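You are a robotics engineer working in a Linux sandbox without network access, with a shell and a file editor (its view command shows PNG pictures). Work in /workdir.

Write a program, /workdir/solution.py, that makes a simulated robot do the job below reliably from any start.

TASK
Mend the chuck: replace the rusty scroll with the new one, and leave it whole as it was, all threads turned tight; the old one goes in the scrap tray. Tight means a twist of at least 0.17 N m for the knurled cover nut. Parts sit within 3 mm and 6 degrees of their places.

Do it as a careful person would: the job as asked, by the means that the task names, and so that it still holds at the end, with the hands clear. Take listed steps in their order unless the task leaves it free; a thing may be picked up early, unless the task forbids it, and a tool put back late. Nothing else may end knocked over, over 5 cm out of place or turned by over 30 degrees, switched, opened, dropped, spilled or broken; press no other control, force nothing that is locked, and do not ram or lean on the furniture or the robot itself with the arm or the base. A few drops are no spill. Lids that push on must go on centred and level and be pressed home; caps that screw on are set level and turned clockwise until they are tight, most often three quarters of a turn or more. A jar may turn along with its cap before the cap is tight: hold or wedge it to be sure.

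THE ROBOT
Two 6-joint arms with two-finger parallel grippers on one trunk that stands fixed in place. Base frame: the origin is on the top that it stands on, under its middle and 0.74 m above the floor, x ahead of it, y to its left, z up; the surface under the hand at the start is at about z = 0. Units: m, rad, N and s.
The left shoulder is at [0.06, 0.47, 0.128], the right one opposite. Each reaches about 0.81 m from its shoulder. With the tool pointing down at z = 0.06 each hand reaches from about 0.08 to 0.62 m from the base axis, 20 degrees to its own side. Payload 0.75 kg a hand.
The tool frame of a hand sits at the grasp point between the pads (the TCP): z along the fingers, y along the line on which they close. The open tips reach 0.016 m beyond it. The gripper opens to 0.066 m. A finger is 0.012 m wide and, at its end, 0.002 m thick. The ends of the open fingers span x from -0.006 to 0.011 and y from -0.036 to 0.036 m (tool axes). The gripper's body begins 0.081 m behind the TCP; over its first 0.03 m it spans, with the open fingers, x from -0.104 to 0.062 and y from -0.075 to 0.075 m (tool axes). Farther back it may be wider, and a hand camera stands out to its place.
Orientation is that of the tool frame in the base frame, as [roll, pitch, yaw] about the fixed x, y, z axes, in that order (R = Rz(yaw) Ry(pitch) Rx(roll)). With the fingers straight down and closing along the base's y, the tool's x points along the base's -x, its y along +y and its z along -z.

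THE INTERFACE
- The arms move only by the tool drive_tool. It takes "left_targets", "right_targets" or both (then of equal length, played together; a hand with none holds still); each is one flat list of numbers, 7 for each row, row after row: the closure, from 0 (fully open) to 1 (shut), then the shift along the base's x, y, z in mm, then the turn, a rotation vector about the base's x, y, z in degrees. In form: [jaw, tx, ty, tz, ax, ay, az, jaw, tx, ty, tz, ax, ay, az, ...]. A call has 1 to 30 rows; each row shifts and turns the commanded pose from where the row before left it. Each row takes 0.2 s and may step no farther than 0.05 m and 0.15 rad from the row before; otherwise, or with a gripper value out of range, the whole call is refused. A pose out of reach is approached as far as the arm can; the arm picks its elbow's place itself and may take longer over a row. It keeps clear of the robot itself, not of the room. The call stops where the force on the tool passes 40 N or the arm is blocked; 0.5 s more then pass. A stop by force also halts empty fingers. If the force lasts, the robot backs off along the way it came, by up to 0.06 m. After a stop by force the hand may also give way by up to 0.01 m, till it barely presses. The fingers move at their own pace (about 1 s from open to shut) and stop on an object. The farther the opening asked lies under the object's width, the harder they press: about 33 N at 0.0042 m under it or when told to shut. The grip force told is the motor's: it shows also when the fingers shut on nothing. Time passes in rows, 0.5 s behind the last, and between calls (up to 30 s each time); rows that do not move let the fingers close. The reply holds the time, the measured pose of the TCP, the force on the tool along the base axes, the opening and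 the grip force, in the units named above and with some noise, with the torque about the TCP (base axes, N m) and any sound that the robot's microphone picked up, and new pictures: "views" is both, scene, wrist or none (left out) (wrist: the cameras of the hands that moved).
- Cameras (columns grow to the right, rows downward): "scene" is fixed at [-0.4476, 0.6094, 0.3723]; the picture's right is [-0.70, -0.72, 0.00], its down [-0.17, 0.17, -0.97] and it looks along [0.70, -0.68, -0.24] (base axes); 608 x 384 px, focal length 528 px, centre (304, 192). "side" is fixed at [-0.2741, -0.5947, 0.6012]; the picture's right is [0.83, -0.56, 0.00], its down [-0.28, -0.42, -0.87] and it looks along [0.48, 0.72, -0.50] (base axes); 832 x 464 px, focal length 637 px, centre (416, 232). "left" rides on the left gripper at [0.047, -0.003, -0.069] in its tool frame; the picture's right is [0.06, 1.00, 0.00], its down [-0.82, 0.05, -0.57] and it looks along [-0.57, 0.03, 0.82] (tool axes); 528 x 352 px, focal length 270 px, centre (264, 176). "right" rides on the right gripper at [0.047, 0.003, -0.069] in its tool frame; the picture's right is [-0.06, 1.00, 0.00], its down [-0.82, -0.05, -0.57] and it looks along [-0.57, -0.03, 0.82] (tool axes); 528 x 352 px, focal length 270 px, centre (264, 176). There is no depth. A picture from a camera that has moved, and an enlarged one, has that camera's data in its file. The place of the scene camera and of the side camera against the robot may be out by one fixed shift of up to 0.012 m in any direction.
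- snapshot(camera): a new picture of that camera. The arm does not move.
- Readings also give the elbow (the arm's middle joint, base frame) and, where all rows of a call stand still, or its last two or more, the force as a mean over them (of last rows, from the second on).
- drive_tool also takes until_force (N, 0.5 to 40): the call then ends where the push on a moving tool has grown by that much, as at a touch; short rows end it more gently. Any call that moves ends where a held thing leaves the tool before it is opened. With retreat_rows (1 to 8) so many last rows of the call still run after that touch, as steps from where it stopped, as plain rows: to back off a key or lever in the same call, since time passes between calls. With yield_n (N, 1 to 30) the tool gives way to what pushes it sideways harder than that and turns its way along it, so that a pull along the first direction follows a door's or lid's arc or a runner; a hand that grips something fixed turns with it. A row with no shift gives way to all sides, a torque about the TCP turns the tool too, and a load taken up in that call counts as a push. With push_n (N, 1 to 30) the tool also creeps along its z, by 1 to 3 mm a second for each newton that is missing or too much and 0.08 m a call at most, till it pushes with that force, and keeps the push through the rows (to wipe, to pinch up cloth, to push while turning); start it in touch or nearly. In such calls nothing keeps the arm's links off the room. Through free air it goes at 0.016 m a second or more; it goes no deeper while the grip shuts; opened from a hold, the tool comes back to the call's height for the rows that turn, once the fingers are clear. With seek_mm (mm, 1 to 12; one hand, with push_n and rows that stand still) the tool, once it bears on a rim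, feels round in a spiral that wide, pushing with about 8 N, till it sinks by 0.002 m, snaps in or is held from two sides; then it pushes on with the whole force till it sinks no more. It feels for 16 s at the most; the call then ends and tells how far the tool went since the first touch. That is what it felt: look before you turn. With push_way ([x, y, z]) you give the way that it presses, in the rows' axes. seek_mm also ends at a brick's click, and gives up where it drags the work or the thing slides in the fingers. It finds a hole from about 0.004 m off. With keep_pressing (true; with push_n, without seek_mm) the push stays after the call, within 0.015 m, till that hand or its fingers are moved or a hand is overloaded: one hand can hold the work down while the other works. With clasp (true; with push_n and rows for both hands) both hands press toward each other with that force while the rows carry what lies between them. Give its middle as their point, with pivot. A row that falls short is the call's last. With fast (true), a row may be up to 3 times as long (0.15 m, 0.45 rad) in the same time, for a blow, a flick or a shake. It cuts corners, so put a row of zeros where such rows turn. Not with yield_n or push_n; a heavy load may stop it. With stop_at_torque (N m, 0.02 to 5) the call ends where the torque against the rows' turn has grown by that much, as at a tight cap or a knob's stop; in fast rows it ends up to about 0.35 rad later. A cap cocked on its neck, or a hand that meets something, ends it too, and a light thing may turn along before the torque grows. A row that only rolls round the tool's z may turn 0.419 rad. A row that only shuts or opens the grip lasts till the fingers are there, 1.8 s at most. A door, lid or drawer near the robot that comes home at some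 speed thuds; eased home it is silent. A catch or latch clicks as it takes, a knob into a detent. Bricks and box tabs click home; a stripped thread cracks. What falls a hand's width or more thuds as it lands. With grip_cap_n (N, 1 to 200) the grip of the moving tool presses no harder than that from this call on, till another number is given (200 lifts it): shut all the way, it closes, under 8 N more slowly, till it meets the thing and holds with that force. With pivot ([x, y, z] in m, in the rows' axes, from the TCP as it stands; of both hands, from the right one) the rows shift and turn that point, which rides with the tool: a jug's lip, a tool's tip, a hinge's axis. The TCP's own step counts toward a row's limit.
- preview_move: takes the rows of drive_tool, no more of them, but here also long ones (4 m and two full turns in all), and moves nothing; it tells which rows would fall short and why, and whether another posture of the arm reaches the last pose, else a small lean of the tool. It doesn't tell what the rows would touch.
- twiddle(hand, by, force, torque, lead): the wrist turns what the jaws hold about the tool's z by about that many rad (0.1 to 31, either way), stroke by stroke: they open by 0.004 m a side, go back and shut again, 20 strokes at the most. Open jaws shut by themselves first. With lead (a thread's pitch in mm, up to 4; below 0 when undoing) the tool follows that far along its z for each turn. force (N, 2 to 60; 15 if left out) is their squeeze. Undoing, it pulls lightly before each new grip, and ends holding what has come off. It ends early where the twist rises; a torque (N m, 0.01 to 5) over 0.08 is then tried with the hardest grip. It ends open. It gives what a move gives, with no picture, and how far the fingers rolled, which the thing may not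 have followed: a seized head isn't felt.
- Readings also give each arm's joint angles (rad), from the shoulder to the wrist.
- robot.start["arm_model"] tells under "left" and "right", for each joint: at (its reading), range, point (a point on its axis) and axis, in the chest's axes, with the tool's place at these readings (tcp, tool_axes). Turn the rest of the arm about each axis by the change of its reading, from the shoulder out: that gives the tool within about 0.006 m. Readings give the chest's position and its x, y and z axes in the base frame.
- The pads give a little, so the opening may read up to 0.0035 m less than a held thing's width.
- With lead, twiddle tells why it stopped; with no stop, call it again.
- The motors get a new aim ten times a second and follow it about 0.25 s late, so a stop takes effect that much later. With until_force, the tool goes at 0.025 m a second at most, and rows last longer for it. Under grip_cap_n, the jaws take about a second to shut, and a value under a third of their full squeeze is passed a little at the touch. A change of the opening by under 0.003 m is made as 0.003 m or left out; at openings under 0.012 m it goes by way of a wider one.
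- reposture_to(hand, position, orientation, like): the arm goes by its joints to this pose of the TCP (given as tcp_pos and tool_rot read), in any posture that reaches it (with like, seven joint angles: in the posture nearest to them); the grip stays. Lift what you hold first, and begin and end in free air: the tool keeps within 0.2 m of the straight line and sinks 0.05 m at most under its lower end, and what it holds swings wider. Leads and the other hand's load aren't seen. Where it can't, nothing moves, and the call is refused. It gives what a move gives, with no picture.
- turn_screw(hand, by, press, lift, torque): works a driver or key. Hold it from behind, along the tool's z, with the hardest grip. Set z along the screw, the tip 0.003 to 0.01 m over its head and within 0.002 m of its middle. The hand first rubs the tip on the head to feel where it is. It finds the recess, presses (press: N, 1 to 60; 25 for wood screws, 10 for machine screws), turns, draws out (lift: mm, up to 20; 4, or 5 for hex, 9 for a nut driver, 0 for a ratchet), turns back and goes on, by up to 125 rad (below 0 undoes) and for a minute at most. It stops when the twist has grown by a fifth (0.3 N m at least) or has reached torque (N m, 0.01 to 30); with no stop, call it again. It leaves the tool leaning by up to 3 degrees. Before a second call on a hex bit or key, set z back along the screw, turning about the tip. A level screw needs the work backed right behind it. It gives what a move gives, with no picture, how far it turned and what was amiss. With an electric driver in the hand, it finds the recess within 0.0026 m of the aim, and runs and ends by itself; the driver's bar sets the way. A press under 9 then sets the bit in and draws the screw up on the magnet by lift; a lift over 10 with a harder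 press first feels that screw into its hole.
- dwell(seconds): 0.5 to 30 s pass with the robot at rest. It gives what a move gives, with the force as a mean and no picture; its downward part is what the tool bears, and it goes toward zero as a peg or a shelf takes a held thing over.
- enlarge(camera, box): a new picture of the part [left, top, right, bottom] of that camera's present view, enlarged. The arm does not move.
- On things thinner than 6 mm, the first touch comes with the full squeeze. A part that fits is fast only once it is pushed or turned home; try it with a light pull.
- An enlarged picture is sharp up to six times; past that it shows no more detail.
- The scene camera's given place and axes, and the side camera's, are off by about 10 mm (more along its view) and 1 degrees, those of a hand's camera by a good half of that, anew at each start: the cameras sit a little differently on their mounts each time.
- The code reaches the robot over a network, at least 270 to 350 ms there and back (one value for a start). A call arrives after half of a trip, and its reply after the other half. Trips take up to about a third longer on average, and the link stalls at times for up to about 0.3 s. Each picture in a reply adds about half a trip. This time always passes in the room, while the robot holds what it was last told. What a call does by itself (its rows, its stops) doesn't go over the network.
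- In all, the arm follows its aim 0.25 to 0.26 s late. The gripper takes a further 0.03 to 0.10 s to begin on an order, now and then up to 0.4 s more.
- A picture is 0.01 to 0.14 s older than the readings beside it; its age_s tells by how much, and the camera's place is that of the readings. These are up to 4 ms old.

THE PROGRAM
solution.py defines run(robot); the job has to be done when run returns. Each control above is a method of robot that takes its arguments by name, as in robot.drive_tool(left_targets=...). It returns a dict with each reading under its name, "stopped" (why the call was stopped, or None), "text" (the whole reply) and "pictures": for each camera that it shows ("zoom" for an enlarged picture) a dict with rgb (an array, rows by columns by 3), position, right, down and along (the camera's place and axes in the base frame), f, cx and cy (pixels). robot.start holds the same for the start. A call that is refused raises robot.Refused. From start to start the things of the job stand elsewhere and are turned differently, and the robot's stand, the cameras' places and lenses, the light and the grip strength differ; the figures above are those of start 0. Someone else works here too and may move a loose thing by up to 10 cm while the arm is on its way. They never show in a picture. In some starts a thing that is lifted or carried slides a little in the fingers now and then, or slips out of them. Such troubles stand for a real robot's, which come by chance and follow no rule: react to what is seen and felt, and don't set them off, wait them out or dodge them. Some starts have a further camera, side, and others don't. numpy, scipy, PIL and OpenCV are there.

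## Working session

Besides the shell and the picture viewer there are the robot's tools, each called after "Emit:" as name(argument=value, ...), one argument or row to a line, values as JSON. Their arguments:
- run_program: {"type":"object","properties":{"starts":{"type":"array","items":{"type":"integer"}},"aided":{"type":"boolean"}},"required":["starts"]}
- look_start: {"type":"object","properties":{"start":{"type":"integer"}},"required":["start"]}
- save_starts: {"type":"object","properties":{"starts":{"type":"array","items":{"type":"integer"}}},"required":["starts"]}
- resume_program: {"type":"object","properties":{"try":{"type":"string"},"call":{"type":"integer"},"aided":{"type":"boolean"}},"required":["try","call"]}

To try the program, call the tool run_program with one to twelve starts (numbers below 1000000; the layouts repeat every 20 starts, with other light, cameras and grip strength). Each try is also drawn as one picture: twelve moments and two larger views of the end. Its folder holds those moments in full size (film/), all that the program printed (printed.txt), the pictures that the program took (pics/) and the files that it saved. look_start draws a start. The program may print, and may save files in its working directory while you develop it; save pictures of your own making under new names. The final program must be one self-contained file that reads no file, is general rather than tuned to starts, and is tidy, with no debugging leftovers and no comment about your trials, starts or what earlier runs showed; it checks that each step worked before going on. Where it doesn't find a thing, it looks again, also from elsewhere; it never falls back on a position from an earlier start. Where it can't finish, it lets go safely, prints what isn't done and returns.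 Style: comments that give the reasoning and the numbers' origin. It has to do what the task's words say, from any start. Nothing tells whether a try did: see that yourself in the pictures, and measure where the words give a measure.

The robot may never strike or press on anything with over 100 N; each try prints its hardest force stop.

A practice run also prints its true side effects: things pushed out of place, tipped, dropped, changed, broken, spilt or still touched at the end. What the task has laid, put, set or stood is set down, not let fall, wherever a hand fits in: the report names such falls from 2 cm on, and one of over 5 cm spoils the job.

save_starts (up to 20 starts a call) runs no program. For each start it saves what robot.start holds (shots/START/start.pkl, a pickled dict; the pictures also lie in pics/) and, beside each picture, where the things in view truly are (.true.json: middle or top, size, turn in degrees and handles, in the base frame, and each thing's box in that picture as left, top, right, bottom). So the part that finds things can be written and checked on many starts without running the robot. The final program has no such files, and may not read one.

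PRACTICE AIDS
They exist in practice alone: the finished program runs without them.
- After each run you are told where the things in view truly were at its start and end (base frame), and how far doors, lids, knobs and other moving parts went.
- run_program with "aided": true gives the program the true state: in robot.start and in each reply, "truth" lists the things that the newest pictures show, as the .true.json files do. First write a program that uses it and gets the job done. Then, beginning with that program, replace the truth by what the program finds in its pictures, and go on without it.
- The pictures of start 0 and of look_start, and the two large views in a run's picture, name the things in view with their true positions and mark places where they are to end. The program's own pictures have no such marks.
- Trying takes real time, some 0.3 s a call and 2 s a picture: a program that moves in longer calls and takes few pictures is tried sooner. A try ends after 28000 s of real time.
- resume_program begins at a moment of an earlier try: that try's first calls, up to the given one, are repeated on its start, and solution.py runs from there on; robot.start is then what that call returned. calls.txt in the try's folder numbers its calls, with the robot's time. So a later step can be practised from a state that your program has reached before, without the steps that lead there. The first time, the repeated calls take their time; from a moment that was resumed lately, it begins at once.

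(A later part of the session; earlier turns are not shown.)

View /workdir/w/show.png

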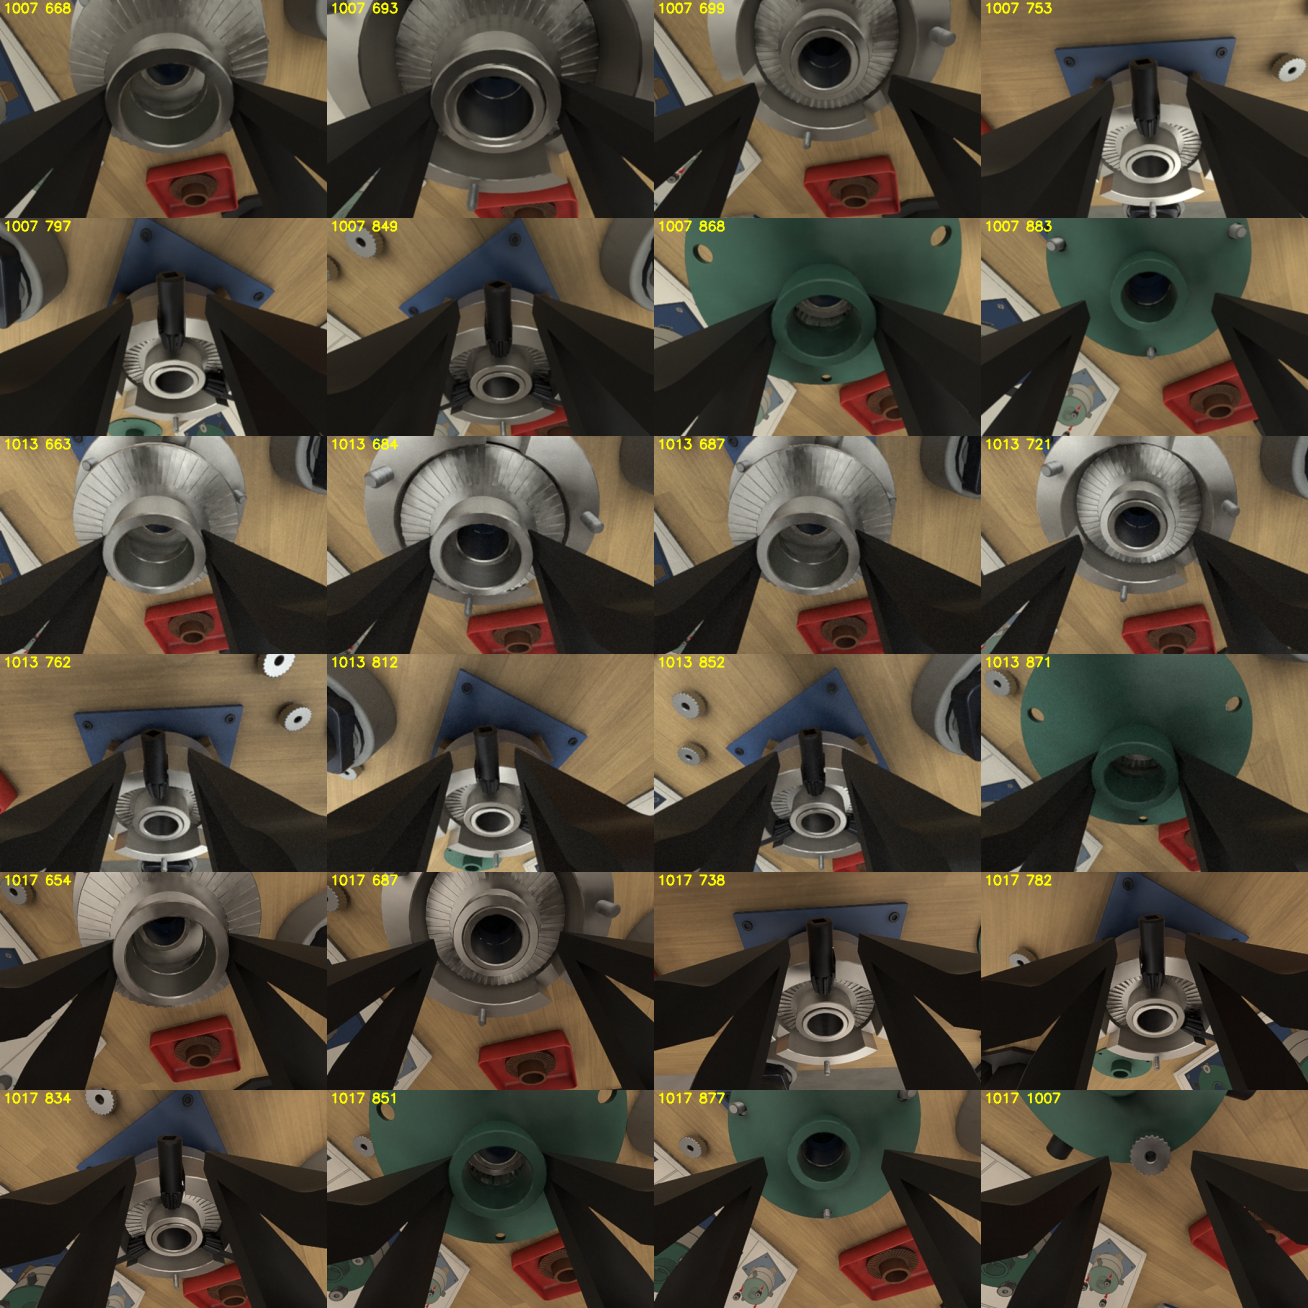

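Emit:
run_program(
  starts=[1019,1020,1021,1022,1023,1024,1025,1026,1027,1028,1032,1034],
)

```text
start 1019: the program ran to its end; ended at 2102 s after 1227 calls; force stops 0; side effects: none; picture: runs/067_start1019/film.png
truly, at the start (base frame, m): new scroll middle [0.175, -0.273, 0.016], turned -128.0 degrees; green back cover middle [0.17, 0.0, 0.1], turned -90.0 degrees; bevel pinion middle [0.226, 0.0, 0.077], turned 89.0 degrees; bevel pinion middle [0.142, 0.049, 0.077], turned -150.0 degrees; bevel pinion middle [0.142, -0.049, 0.077], turned 151.0 degrees; knurled cover nut middle [0.198, -0.048, 0.1], turned -90.0 degrees; knurled cover nut middle [0.198, 0.048, 0.1], turned -90.0 degrees; knurled cover nut middle [0.114, 0.0, 0.1], turned -90.0 degrees; scrap top [0.2, 0.28, 0.004], turned -90.0 degrees; leaflet middle [0.468, 0.065, 0.133], turned -76.0 degrees; scrap tray middle [0.2, 0.28, 0.016], turned -90.0 degrees; box of nitrile gloves middle [0.53, 0.48, 0.033], turned -85.0 degrees
truly, at the end (base frame, m): new scroll middle [0.17, 0.0, 0.071], turned -79.0 degrees; green back cover middle [0.169, 0.0, 0.1], turned -90.0 degrees; bevel pinion middle [0.227, 0.0, 0.077], turned 90.0 degrees; bevel pinion middle [0.142, 0.05, 0.077], turned -150.0 degrees; bevel pinion middle [0.142, -0.049, 0.077], turned 150.0 degrees; knurled cover nut middle [0.198, -0.048, 0.1], turned 139.0 degrees; knurled cover nut middle [0.198, 0.048, 0.1], turned -6.0 degrees; knurled cover nut middle [0.114, 0.0, 0.1], turned 126.0 degrees; rusty scroll middle [0.202, 0.285, 0.02], turned -64.0 degrees; scrap top [0.2, 0.28, 0.004], turned -90.0 degrees; scrap tray middle [0.2, 0.28, 0.016], turned -90.0 degrees; lid middle [0.55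, -0.56, 0.153], turned -90.0 degrees; box of nitrile gloves middle [0.53, 0.48, 0.033], turned -85.0 degrees; penetrating oil can middle [0.55, -0.56, 0.081], turned -90.0 degrees; leaflet middle [0.468, 0.065, 0.133], turned -76.0 degrees
The chuck is whole again with the new scroll, and the rusty one is in the scrap tray.

start 1020: the program ran to its end; ended at 2025 s after 1228 calls; force stops 0; side effects: none; picture: runs/067_start1020/film.png
truly, at the start (base frame, m): new scroll middle [0.262, -0.243, 0.016], turned 164.0 degrees; green back cover middle [0.17, 0.0, 0.1], turned -90.0 degrees; bevel pinion middle [0.226, 0.0, 0.077], turned 89.0 degrees; bevel pinion middle [0.142, 0.049, 0.077], turned -150.0 degrees; bevel pinion middle [0.142, -0.049, 0.077], turned 151.0 degrees; knurled cover nut middle [0.198, -0.048, 0.1], turned -90.0 degrees; knurled cover nut middle [0.198, 0.048, 0.1], turned -90.0 degrees; knurled cover nut middle [0.114, 0.0, 0.1], turned -90.0 degrees; scrap top [0.2, 0.28, 0.004], turned -90.0 degrees; leaflet middle [0.44, -0.061, 0.133], turned -91.0 degrees; scrap tray middle [0.2, 0.28, 0.016], turned -90.0 degrees
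truly, at the end (base frame, m): new scroll middle [0.17, 0.0, 0.071], turned -167.0 degrees; green back cover middle [0.17, 0.0, 0.1], turned -90.0 degrees; bevel pinion middle [0.227, 0.001, 0.077], turned -90.0 degrees; bevel pinion middle [0.142, 0.049, 0.077], turned -151.0 degrees; bevel pinion middle [0.142, -0.049, 0.077], turned 150.0 degrees; knurled cover nut middle [0.198, -0.048, 0.1], turned 5.0 degrees; knurled cover nut middle [0.198, 0.048, 0.1], turned -116.0 degrees; knurled cover nut middle [0.114, 0.0, 0.1], turned -92.0 degrees; rusty scroll middle [0.199, 0.282, 0.02], turned -69.0 degrees; scrap top [0.2, 0.28, 0.004], turned -90.0 degrees; scrap tray middle [0.2, 0.28, 0.016], turned -90.0 degrees; box of nitrile gloves middle [0.53, 0.48, 0.033], turned -85.0 degrees; lid middle [0.55, -0.56, 0.153], turned -90.0 degrees; penetrating oil can middle [0.55, -0.56, 0.081], turned -90.0 degrees; leaflet middle [0.44, -0.061, 0.133], turned -91.0 degrees
The chuck is whole again with the new scroll, and the rusty one is in the scrap tray.

start 1021: the program ran to its end; ended at 887 s after 428 calls; force stops 0; side effects: none; picture: runs/067_start1021/film.png
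truly, at the start (base frame, m): new scroll middle [0.203, -0.231, 0.016], turned -36.0 degrees; green back cover middle [0.17, 0.0, 0.1], turned -90.0 degrees; bevel pinion middle [0.226, 0.0, 0.077], turned 89.0 degrees; bevel pinion middle [0.142, 0.049, 0.077], turned -150.0 degrees; bevel pinion middle [0.142, -0.049, 0.077], turned 151.0 degrees; knurled cover nut middle [0.198, -0.048, 0.1], turned -90.0 degrees; knurled cover nut middle [0.198, 0.048, 0.1], turned -90.0 degrees; knurled cover nut middle [0.114, 0.0, 0.1], turned -90.0 degrees; scrap top [0.2, 0.28, 0.004], turned -90.0 degrees; leaflet middle [0.476, 0.022, 0.133], turned -77.0 degrees; scrap tray middle [0.2, 0.28, 0.016], turned -90.0 degrees
truly, at the end (base frame, m): new scroll middle [0.203, -0.231, 0.016], turned -36.0 degrees; green back cover middle [0.17, 0.0, 0.1], turned -90.0 degrees; bevel pinion middle [0.226, 0.0, 0.077], turned 89.0 degrees; bevel pinion middle [0.142, 0.049, 0.077], turned -150.0 degrees; bevel pinion middle [0.142, -0.049, 0.077], turned -28.0 degrees; knurled cover nut middle [0.198, -0.048, 0.1], turned -90.0 degrees; knurled cover nut middle [0.298, -0.089, 0.008], turned -129.0 degrees; knurled cover nut middle [0.098, -0.057, 0.02], turned -28.0 degrees; scrap top [0.2, 0.28, 0.004], turned -90.0 degrees; scrap tray middle [0.2, 0.28, 0.016], turned -90.0 degrees; lid middle [0.55, -0.56, 0.153], turned -90.0 degrees; box of nitrile gloves middle [0.53, 0.48, 0.033], turned -85.0 degrees; penetrating oil can middle [0.55, -0.56, 0.081], turned -90.0 degrees
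The second nut slipped out of the fingers; looking for it.
Stopped: the second nut would not go to its place. Not done: take off the second nut; take off the third nut; take off the cover; take off the first pinion; take off the second pinion; take off the third pinion; put the rusty scroll in the scrap tray; fit the new scroll; fit the first pinion; fit the second pinion; fit the third pinion; fit the cover; screw on and tighten the first nut; screw on and tighten the second nut; screw on and tighten the third nut

start 1022: the program ran to its end; ended at 2006 s after 1260 calls; force stops 0; side effects: none; picture: runs/067_start1022/film.png
truly, at the start (base frame, m): new scroll middle [0.183, -0.228, 0.016], turned 120.0 degrees; green back cover middle [0.17, 0.0, 0.1], turned -90.0 degrees; bevel pinion middle [0.226, 0.0, 0.077], turned 89.0 degrees; bevel pinion middle [0.142, 0.049, 0.077], turned -150.0 degrees; bevel pinion middle [0.142, -0.049, 0.077], turned 151.0 degrees; knurled cover nut middle [0.198, -0.048, 0.1], turned -90.0 degrees; knurled cover nut middle [0.198, 0.048, 0.1], turned -90.0 degrees; knurled cover nut middle [0.114, 0.0, 0.1], turned -90.0 degrees; scrap top [0.2, 0.28, 0.004], turned -90.0 degrees; leaflet middle [0.413, -0.043, 0.133], turned -98.0 degrees; scrap tray middle [0.2, 0.28, 0.016], turned -90.0 degrees
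truly, at the end (base frame, m): new scroll middle [0.17, 0.0, 0.071], turned 141.0 degrees; green back cover middle [0.17, 0.0, 0.1], turned -90.0 degrees; bevel pinion middle [0.227, 0.0, 0.077], turned 90.0 degrees; bevel pinion middle [0.142, 0.05, 0.077], turned -150.0 degrees; bevel pinion middle [0.141, -0.049, 0.077], turned -30.0 degrees; knurled cover nut middle [0.198, -0.048, 0.1], turned 139.0 degrees; knurled cover nut middle [0.198, 0.048, 0.1], turned 138.0 degrees; knurled cover nut middle [0.114, 0.0, 0.1], turned 151.0 degrees; rusty scroll middle [0.203, 0.283, 0.02], turned -68.0 degrees; scrap top [0.2, 0.28, 0.004], turned -90.0 degrees; scrap tray middle [0.2, 0.28, 0.016], turned -90.0 degrees; lid middle [0.55, -0.56, 0.153], turned -90.0 degrees; box of nitrile gloves middle [0.53, 0.48, 0.033], turned -85.0 degrees; penetrating oil can middle [0.55, -0.56, 0.081], turned -90.0 degrees; leaflet middle [0.413, -0.043, 0.133], turned -98.0 degrees
The new scroll slipped out of the fingers; looking for it.
The chuck is whole again with the new scroll, and the rusty one is in the scrap tray.

start 1023: the program ran to its end; ended at 2134 s after 1242 calls; force stops 0; side effects: none; picture: runs/067_start1023/film.png
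truly, at the start (base frame, m): new scroll middle [0.22, -0.183, 0.016], turned -11.0 degrees; green back cover middle [0.17, 0.0, 0.1], turned -90.0 degrees; bevel pinion middle [0.142, 0.049, 0.077], turned -150.0 degrees; bevel pinion middle [0.142, -0.049, 0.077], turned 151.0 degrees; knurled cover nut middle [0.198, -0.048, 0.1], turned -90.0 degrees; knurled cover nut middle [0.198, 0.048, 0.1], turned -90.0 degrees; knurled cover nut middle [0.114, 0.0, 0.1], turned -90.0 degrees; scrap top [0.2, 0.28, 0.004], turned -90.0 degrees; leaflet middle [0.428, 0.113, 0.133], turned -95.0 degrees; scrap tray middle [0.2, 0.28, 0.016], turned -90.0 degrees; box of nitrile gloves middle [0.53, 0.48, 0.033], turned -85.0 degrees
truly, at the end (base frame, m): new scroll middle [0.17, 0.0, 0.071], turned 165.0 degrees; green back cover middle [0.17, -0.001, 0.1], turned -90.0 degrees; bevel pinion middle [0.142, 0.05, 0.077], turned -151.0 degrees; bevel pinion middle [0.142, -0.049, 0.077], turned 150.0 degrees; knurled cover nut middle [0.198, -0.048, 0.1], turned 139.0 degrees; knurled cover nut middle [0.198, 0.048, 0.1], turned -97.0 degrees; knurled cover nut middle [0.114, 0.0, 0.1], turned 139.0 degrees; rusty scroll middle [0.202, 0.284, 0.02], turned -67.0 degrees; scrap top [0.2, 0.28, 0.004], turned -90.0 degrees; scrap tray middle [0.2, 0.28, 0.016], turned -90.0 degrees; leaflet middle [0.428, 0.113, 0.133], turned -95.0 degrees; lid middle [0.55, -0.56, 0.153], turned -90.0 degrees; box of nitrile gloves middle [0.53, 0.48, 0.033], turned -85.0 degrees; penetrating oil can middle [0.55, -0.56, 0.081], turned -90.0 degrees
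The chuck is whole again with the new scroll, and the rusty one is in the scrap tray.

start 1024: the program ran to its end; ended at 1964 s after 1182 calls; force stops 0; side effects: none; picture: runs/067_start1024/film.png
truly, at the start (base frame, m): new scroll middle [0.233, -0.188, 0.016], turned 141.0 degrees; green back cover middle [0.17, -0.05, 0.1], turned -90.0 degrees; bevel pinion middle [0.226, -0.05, 0.077], turned 89.0 degrees; bevel pinion middle [0.142, -0.001, 0.077], turned -150.0 degrees; bevel pinion middle [0.142, -0.099, 0.077], turned 151.0 degrees; knurled cover nut middle [0.198, -0.098, 0.1], turned -90.0 degrees; knurled cover nut middle [0.198, -0.002, 0.1], turned -90.0 degrees; knurled cover nut middle [0.114, -0.05, 0.1], turned -90.0 degrees; scrap top [0.2, 0.23, 0.004], turned -90.0 degrees; leaflet middle [0.459, -0.068, 0.133], turned -80.0 degrees; scrap tray middle [0.2, 0.23, 0.016], turned -90.0 degrees; lid middle [0.55, -0.61, 0.153], turned -90.0 degrees; penetrating oil can middle [0.55, -0.61, 0.081], turned -90.0 degrees
truly, at the end (base frame, m): new scroll middle [0.17, -0.05, 0.071], turned 178.0 degrees; green back cover middle [0.171, -0.05, 0.1], turned -90.0 degrees; bevel pinion middle [0.227, -0.049, 0.077], turned -90.0 degrees; bevel pinion middle [0.142, 0.0, 0.077], turned -151.0 degrees; bevel pinion middle [0.142, -0.099, 0.077], turned 149.0 degrees; knurled cover nut middle [0.198, -0.098, 0.1], turned 138.0 degrees; knurled cover nut middle [0.198, -0.002, 0.1], turned 171.0 degrees; knurled cover nut middle [0.115, -0.05, 0.1], turned -87.0 degrees; rusty scroll middle [0.201, 0.227, 0.02], turned -71.0 degrees; scrap top [0.2, 0.23, 0.004], turned -90.0 degrees; scrap tray middle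 [0.2, 0.23, 0.016], turned -90.0 degrees; box of nitrile gloves middle [0.53, 0.43, 0.033], turned -85.0 degrees; lid middle [0.55, -0.61, 0.153], turned -90.0 degrees; leaflet middle [0.459, -0.068, 0.133], turned -80.0 degrees; penetrating oil can middle [0.55, -0.61, 0.081], turned -90.0 degrees
The chuck is whole again with the new scroll, and the rusty one is in the scrap tray.

start 1025: the program ran to its end; ended at 1903 s after 1171 calls; force stops 0; side effects: none; picture: runs/067_start1025/film.png
truly, at the start (base frame, m): new scroll middle [0.256, -0.43, 0.016], turned -180.0 degrees; green back cover middle [0.17, -0.1, 0.1], turned -90.0 degrees; bevel pinion middle [0.226, -0.1, 0.077], turned 89.0 degrees; bevel pinion middle [0.142, -0.051, 0.077], turned -150.0 degrees; bevel pinion middle [0.142, -0.149, 0.077], turned 151.0 degrees; knurled cover nut middle [0.198, -0.148, 0.1], turned -90.0 degrees; knurled cover nut middle [0.198, -0.052, 0.1], turned -90.0 degrees; knurled cover nut middle [0.114, -0.1, 0.1], turned -90.0 degrees; scrap top [0.2, 0.18, 0.004], turned -90.0 degrees; box of nitrile gloves middle [0.53, 0.38, 0.033], turned -85.0 degrees; leaflet middle [0.449, -0.125, 0.133], turned -87.0 degrees; lid middle [0.55, -0.66, 0.153], turned -90.0 degrees; scrap tray middle [0.2, 0.18, 0.016], turned -90.0 degrees; penetrating oil can middle [0.55, -0.66, 0.081], turned -90.0 degrees
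truly, at the end (base frame, m): new scroll middle [0.17, -0.1, 0.071], turned -117.0 degrees; green back cover middle [0.17, -0.099, 0.1], turned -90.0 degrees; bevel pinion middle [0.227, -0.1, 0.077], turned 90.0 degrees; bevel pinion middle [0.142, -0.05, 0.077], turned -151.0 degrees; bevel pinion middle [0.141, -0.149, 0.077], turned 150.0 degrees; knurled cover nut middle [0.198, -0.148, 0.1], turned 135.0 degrees; knurled cover nut middle [0.198, -0.052, 0.1], turned 172.0 degrees; knurled cover nut middle [0.114, -0.1, 0.1], turned 140.0 degrees; rusty scroll middle [0.201, 0.179, 0.02], turned -75.0 degrees; scrap top [0.2, 0.18, 0.004], turned -90.0 degrees; scrap tray middle [0.2, 0.18, 0.016], turned -90.0 degrees; leaflet middle [0.449, -0.125, 0.133], turned -87.0 degrees; box of nitrile gloves middle [0.53, 0.38, 0.033], turned -85.0 degrees; lid middle [0.55, -0.66, 0.153], turned -90.0 degrees
The chuck is whole again with the new scroll, and the rusty one is in the scrap tray.

start 1026: the program ran to its end; ended at 2024 s after 1198 calls; force stops 0; side effects: none; picture: runs/067_start1026/film.png
truly, at the start (base frame, m): new scroll middle [0.197, -0.258, 0.016], turned -77.0 degrees; green back cover middle [0.17, -0.05, 0.1], turned -90.0 degrees; bevel pinion middle [0.226, -0.05, 0.077], turned 89.0 degrees; bevel pinion middle [0.142, -0.001, 0.077], turned -150.0 degrees; bevel pinion middle [0.142, -0.099, 0.077], turned 151.0 degrees; knurled cover nut middle [0.198, -0.098, 0.1], turned -90.0 degrees; knurled cover nut middle [0.198, -0.002, 0.1], turned -90.0 degrees; knurled cover nut middle [0.114, -0.05, 0.1], turned -90.0 degrees; scrap top [0.2, 0.23, 0.004], turned -90.0 degrees; leaflet middle [0.457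, -0.157, 0.133], turned -109.0 degrees; scrap tray middle [0.2, 0.23, 0.016], turned -90.0 degrees; lid middle [0.55, -0.61, 0.153], turned -90.0 degrees; penetrating oil can middle [0.55, -0.61, 0.081], turned -90.0 degrees; box of nitrile gloves middle [0.53, 0.43, 0.033], turned -85.0 degrees
truly, at the end (base frame, m): new scroll middle [0.17, -0.05, 0.071], turned 161.0 degrees; green back cover middle [0.17, -0.05, 0.1], turned -89.0 degrees; bevel pinion middle [0.227, -0.05, 0.077], turned 90.0 degrees; bevel pinion middle [0.142, 0.0, 0.077], turned -150.0 degrees; bevel pinion middle [0.142, -0.099, 0.077], turned 150.0 degrees; knurled cover nut middle [0.198, -0.098, 0.1], turned 139.0 degrees; knurled cover nut middle [0.198, -0.002, 0.1], turned 6.0 degrees; knurled cover nut middle [0.114, -0.05, 0.1], turned -85.0 degrees; rusty scroll middle [0.2, 0.232, 0.02], turned -75.0 degrees; scrap top [0.2, 0.23, 0.004], turned -90.0 degrees; scrap tray middle [0.2, 0.23, 0.016], turned -90.0 degrees; box of nitrile gloves middle [0.53, 0.43, 0.033], turned -85.0 degrees; leaflet middle [0.457, -0.157, 0.133], turned -109.0 degrees; lid middle [0.55, -0.61, 0.153], turned -90.0 degrees; penetrating oil can middle [0.55, -0.61, 0.081], turned -90.0 degrees
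The chuck is whole again with the new scroll, and the rusty one is in the scrap tray.

start 1027: the program ran to its end; ended at 2110 s after 1276 calls; force stops 0; side effects: none; picture: runs/067_start1027/film.png
truly, at the start (base frame, m): new scroll middle [0.142, -0.202, 0.016], turned 15.0 degrees; green back cover middle [0.17, 0.0, 0.1], turned -90.0 degrees; bevel pinion middle [0.226, 0.0, 0.077], turned 89.0 degrees; bevel pinion middle [0.142, 0.049, 0.077], turned -150.0 degrees; bevel pinion middle [0.142, -0.049, 0.077], turned 151.0 degrees; knurled cover nut middle [0.198, -0.048, 0.1], turned -90.0 degrees; knurled cover nut middle [0.198, 0.048, 0.1], turned -90.0 degrees; knurled cover nut middle [0.114, 0.0, 0.1], turned -90.0 degrees; scrap top [0.2, 0.28, 0.004], turned -90.0 degrees; leaflet middle [0.42, -0.051, 0.133], turned -93.0 degrees; scrap tray middle [0.2, 0.28, 0.016], turned -90.0 degrees
truly, at the end (base frame, m): new scroll middle [0.17, 0.0, 0.071], turned 80.0 degrees; green back cover middle [0.17, 0.001, 0.1], turned -90.0 degrees; bevel pinion middle [0.227, 0.001, 0.077], turned 91.0 degrees; bevel pinion middle [0.141, 0.049, 0.077], turned 30.0 degrees; bevel pinion middle [0.141, -0.049, 0.077], turned 149.0 degrees; knurled cover nut middle [0.198, -0.048, 0.1], turned 112.0 degrees; knurled cover nut middle [0.198, 0.048, 0.1], turned 141.0 degrees; knurled cover nut middle [0.114, 0.0, 0.1], turned 140.0 degrees; rusty scroll middle [0.201, 0.287, 0.02], turned -68.0 degrees; scrap top [0.2, 0.28, 0.004], turned -90.0 degrees; scrap tray middle [0.2, 0.28, 0.016], turned -90.0 degrees; lid middle [0.55, -0.56, 0.153], turned -90.0 degrees; box of nitrile gloves middle [0.53, 0.48, 0.033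], turned -85.0 degrees; penetrating oil can middle [0.55, -0.56, 0.081], turned -90.0 degrees; leaflet middle [0.42, -0.051, 0.133], turned -93.0 degrees
The first nut slipped out of the fingers; looking for it.
The chuck is whole again with the new scroll, and the rusty one is in the scrap tray.

start 1028: the program ran to its end; ended at 1949 s after 1170 calls; force stops 0; side effects: none; picture: runs/067_start1028/film.png
truly, at the start (base frame, m): new scroll middle [0.258, -0.315, 0.016], turned -37.0 degrees; green back cover middle [0.17, -0.05, 0.1], turned -90.0 degrees; bevel pinion middle [0.226, -0.05, 0.077], turned 89.0 degrees; bevel pinion middle [0.142, -0.001, 0.077], turned -150.0 degrees; bevel pinion middle [0.142, -0.099, 0.077], turned 151.0 degrees; knurled cover nut middle [0.198, -0.098, 0.1], turned -90.0 degrees; knurled cover nut middle [0.198, -0.002, 0.1], turned -90.0 degrees; knurled cover nut middle [0.114, -0.05, 0.1], turned -90.0 degrees; scrap top [0.2, 0.23, 0.004], turned -90.0 degrees; leaflet middle [0.46, 0.001, 0.133], turned -82.0 degrees; scrap tray middle [0.2, 0.23, 0.016], turned -90.0 degrees
truly, at the end (base frame, m): new scroll middle [0.17, -0.05, 0.071], turned 21.0 degrees; green back cover middle [0.171, -0.05, 0.1], turned -90.0 degrees; bevel pinion middle [0.227, -0.049, 0.077], turned 90.0 degrees; bevel pinion middle [0.142, 0.0, 0.077], turned -151.0 degrees; bevel pinion middle [0.142, -0.099, 0.077], turned 149.0 degrees; knurled cover nut middle [0.198, -0.098, 0.1], turned 138.0 degrees; knurled cover nut middle [0.198, -0.002, 0.1], turned 32.0 degrees; knurled cover nut middle [0.114, -0.05, 0.1], turned -88.0 degrees; rusty scroll middle [0.202, 0.232, 0.02], turned -68.0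 degrees; scrap top [0.2, 0.229, 0.004], turned -90.0 degrees; scrap tray middle [0.2, 0.229, 0.016], turned -90.0 degrees; box of nitrile gloves middle [0.53, 0.43, 0.033], turned -85.0 degrees; lid middle [0.55, -0.61, 0.153], turned -90.0 degrees
The chuck is whole again with the new scroll, and the rusty one is in the scrap tray.

start 1032: the program ran to its end; ended at 1750 s after 613 calls; force stops 7, the hardest at 63 N; side effects: sc nut2 on the floor; picture: runs/067_start1032/film.png
truly, at the start (base frame, m): new scroll middle [0.16, -0.34, 0.016], turned 170.0 degrees; green back cover middle [0.12, -0.1, 0.1], turned -90.0 degrees; bevel pinion middle [0.176, -0.1, 0.077], turned 89.0 degrees; bevel pinion middle [0.092, -0.051, 0.077], turned -150.0 degrees; bevel pinion middle [0.092, -0.149, 0.077], turned 151.0 degrees; knurled cover nut middle [0.148, -0.148, 0.1], turned -90.0 degrees; knurled cover nut middle [0.148, -0.052, 0.1], turned -90.0 degrees; knurled cover nut middle [0.065, -0.1, 0.1], turned -90.0 degrees; scrap top [0.15, 0.18, 0.004], turned -90.0 degrees; leaflet middle [0.351, -0.187, 0.133], turned -95.0 degrees; box of nitrile gloves middle [0.48, 0.38, 0.033], turned -85.0 degrees; lid middle [0.5, -0.66, 0.153], turned -90.0 degrees
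truly, at the end (base frame, m): new scroll middle [0.157, -0.342, 0.016], turned 171.0 degrees; green back cover middle [0.12, -0.1, 0.1], turned -90.0 degrees; bevel pinion middle [0.176, -0.1, 0.077], turned 89.0 degrees; bevel pinion middle [0.092, -0.051, 0.077], turned -150.0 degrees; bevel pinion middle [0.095, -0.144, 0.077], turned -31.0 degrees; knurled cover nut middle [0.148, -0.148, 0.1], turned -90.0 degrees; knurled cover nut middle [0.177, -0.243, 0.008], turned 65.0 degrees; knurled cover nut middle [-0.111, 0.736, -0.728], turned -35.0 degrees; scrap top [0.15, 0.18, 0.004], turned -90.0 degrees; leaflet middle [0.351, -0.187, 0.133], turned -95.0 degrees; box of nitrile gloves middle [0.48, 0.38, 0.033], turned -85.0 degrees; scrap tray middle [0.15, 0.18, 0.016], turned -90.0 degrees; lid middle [0.5, -0.66, 0.153], turned -90.0 degrees; penetrating oil can middle [0.5, -0.66, 0.081], turned -90.0 degrees
The second nut slipped out of the fingers; looking for it.
Stopped: the second nut is not in sight. Not done: take off the second nut; take off the third nut; take off the cover; take off the first pinion; take off the second pinion; take off the third pinion; put the rusty scroll in the scrap tray; fit the new scroll; fit the first pinion; fit the second pinion; fit the third pinion; fit the cover; screw on and tighten the first nut; screw on and tighten the second nut; screw on and tighten the third nut

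start 1034: the program ran to its end; ended at 1985 s after 1220 calls; force stops 0; side effects: none; picture: runs/067_start1034/film.png
truly, at the start (base frame, m): new scroll middle [0.091, -0.283, 0.016], turned -45.0 degrees; green back cover middle [0.17, 0.0, 0.1], turned -90.0 degrees; bevel pinion middle [0.226, 0.0, 0.077], turned 89.0 degrees; bevel pinion middle [0.142, 0.049, 0.077], turned -150.0 degrees; bevel pinion middle [0.142, -0.049, 0.077], turned 151.0 degrees; knurled cover nut middle [0.198, -0.048, 0.1], turned -90.0 degrees; knurled cover nut middle [0.198, 0.048, 0.1], turned -90.0 degrees; knurled cover nut middle [0.114, 0.0, 0.1], turned -90.0 degrees; scrap top [0.2, 0.28, 0.004], turned -90.0 degrees; leaflet middle [0.418, -0.1, 0.133], turned -82.0 degrees; scrap tray middle [0.2, 0.28, 0.016], turned -90.0 degrees
truly, at the end (base frame, m): new scroll middle [0.17, 0.0, 0.071], turned -129.0 degrees; green back cover middle [0.171, 0.0, 0.1], turned -90.0 degrees; bevel pinion middle [0.227, 0.001, 0.077], turned 90.0 degrees; bevel pinion middle [0.142, 0.05, 0.077], turned -151.0 degrees; bevel pinion middle [0.142, -0.049, 0.077], turned -30.0 degrees; knurled cover nut middle [0.198, -0.048, 0.1], turned 132.0 degrees; knurled cover nut middle [0.198, 0.048, 0.1], turned -140.0 degrees; knurled cover nut middle [0.114, 0.0, 0.1], turned 77.0 degrees; rusty scroll middle [0.203, 0.28, 0.02], turned -72.0 degrees; scrap top [0.2, 0.28, 0.004], turned -90.0 degrees; scrap tray middle [0.2, 0.28, 0.016], turned -90.0 degrees; lid middle [0.55, -0.56, 0.153], turned -90.0 degrees; box of nitrile gloves middle [0.53, 0.48, 0.033], turned -85.0 degrees; leaflet middle [0.418, -0.1, 0.133], turned -82.0 degrees; penetrating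 oil can middle [0.55, -0.56, 0.081], turned -90.0 degrees
The cover slipped out of the fingers; looking for it.
The chuck is whole again with the new scroll, and the rusty one is in the scrap tray.
```

```bash
cd /workdir; cat runs/067_start1021/printed.txt | head -5 | cut -c1-200; ls runs/067_start1021/pics | grep png | sort -n | tr '\n' ' '; echo; sed -n '225,430p' runs/067_start1021/calls.txt | cut -c1-150 | awk 'NR%1==0' | head -60
```

```text
The second nut slipped out of the fingers; looking for it.
Stopped: the second nut would not go to its place. Not done: take off the second nut; take off the third nut; take off the cover; take off the first pinion; take off the second pinion; take off the th
000_left.png 000_right.png 000_scene.png 000_side.png 004_right.png 007_right.png 010_right.png 014_zoom.png 016_right.png 020_zoom.png 022_right.png 025_right.png 028_right.png 032_right.png 035_right.png 038_right.png 040_right.png 043_right.png 046_right.png 050_right.png 054_left.png 057_zoom.png 061_zoom.png 065_left.png 066_left.png 068_left.png 071_left.png 074_left.png 076_left.png 079_left.png 194_zoom.png 196_zoom.png 317_zoom.png 324_right.png 328_right.png 336_right.png 343_right.png 357_right.png 366_right.png 371_right.png 377_right.png 386_right.png 400_right.png 408_right.png 422_right.png 431_right.png 444_right.png 456_right.png 468_right.png 
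225 407.5 s drive_tool
226 412.1 s drive_tool
227 413.8 s drive_tool
228 415.2 s drive_tool
229 419.0 s drive_tool
230 420.1 s drive_tool
231 421.1 s drive_tool
232 422.1 s drive_tool
233 423.2 s drive_tool
234 424.2 s drive_tool
235 425.9 s drive_tool
236 429.7 s drive_tool
237 431.3 s drive_tool
238 432.8 s drive_tool
239 436.6 s drive_tool
240 437.6 s drive_tool
241 438.7 s drive_tool
242 439.7 s drive_tool
243 440.7 s drive_tool
244 441.8 s drive_tool
245 442.9 s drive_tool
246 443.9 s drive_tool
247 444.9 s drive_tool
248 446.0 s drive_tool
249 447.1 s drive_tool
250 448.5 s drive_tool
251 453.1 s drive_tool
252 454.5 s drive_tool
253 455.9 s drive_tool
254 460.0 s drive_tool
255 461.0 s drive_tool
256 462.1 s drive_tool
257 463.2 s drive_tool
258 464.2 s drive_tool
259 465.2 s drive_tool
260 466.8 s drive_tool
261 470.7 s drive_tool
262 472.1 s drive_tool
263 473.6 s drive_tool
264 477.4 s drive_tool
265 478.4 s drive_tool
266 479.5 s drive_tool
267 480.6 s drive_tool
268 481.6 s drive_tool
269 482.6 s drive_tool
270 483.7 s drive_tool
271 485.1 s drive_tool
272 488.9 s drive_tool
273 489.9 s drive_tool
274 491.0 s drive_tool
275 492.0 s drive_tool
276 493.0 s drive_tool
277 493.3 s enlarge
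278 498.7 s drive_tool
279 500.7 s drive_tool
280 501.9 s drive_tool
281 503.2 s drive_tool
282 508.7 s drive_tool
283 509.0 s snapshot
284 519.8 s drive_tool
```

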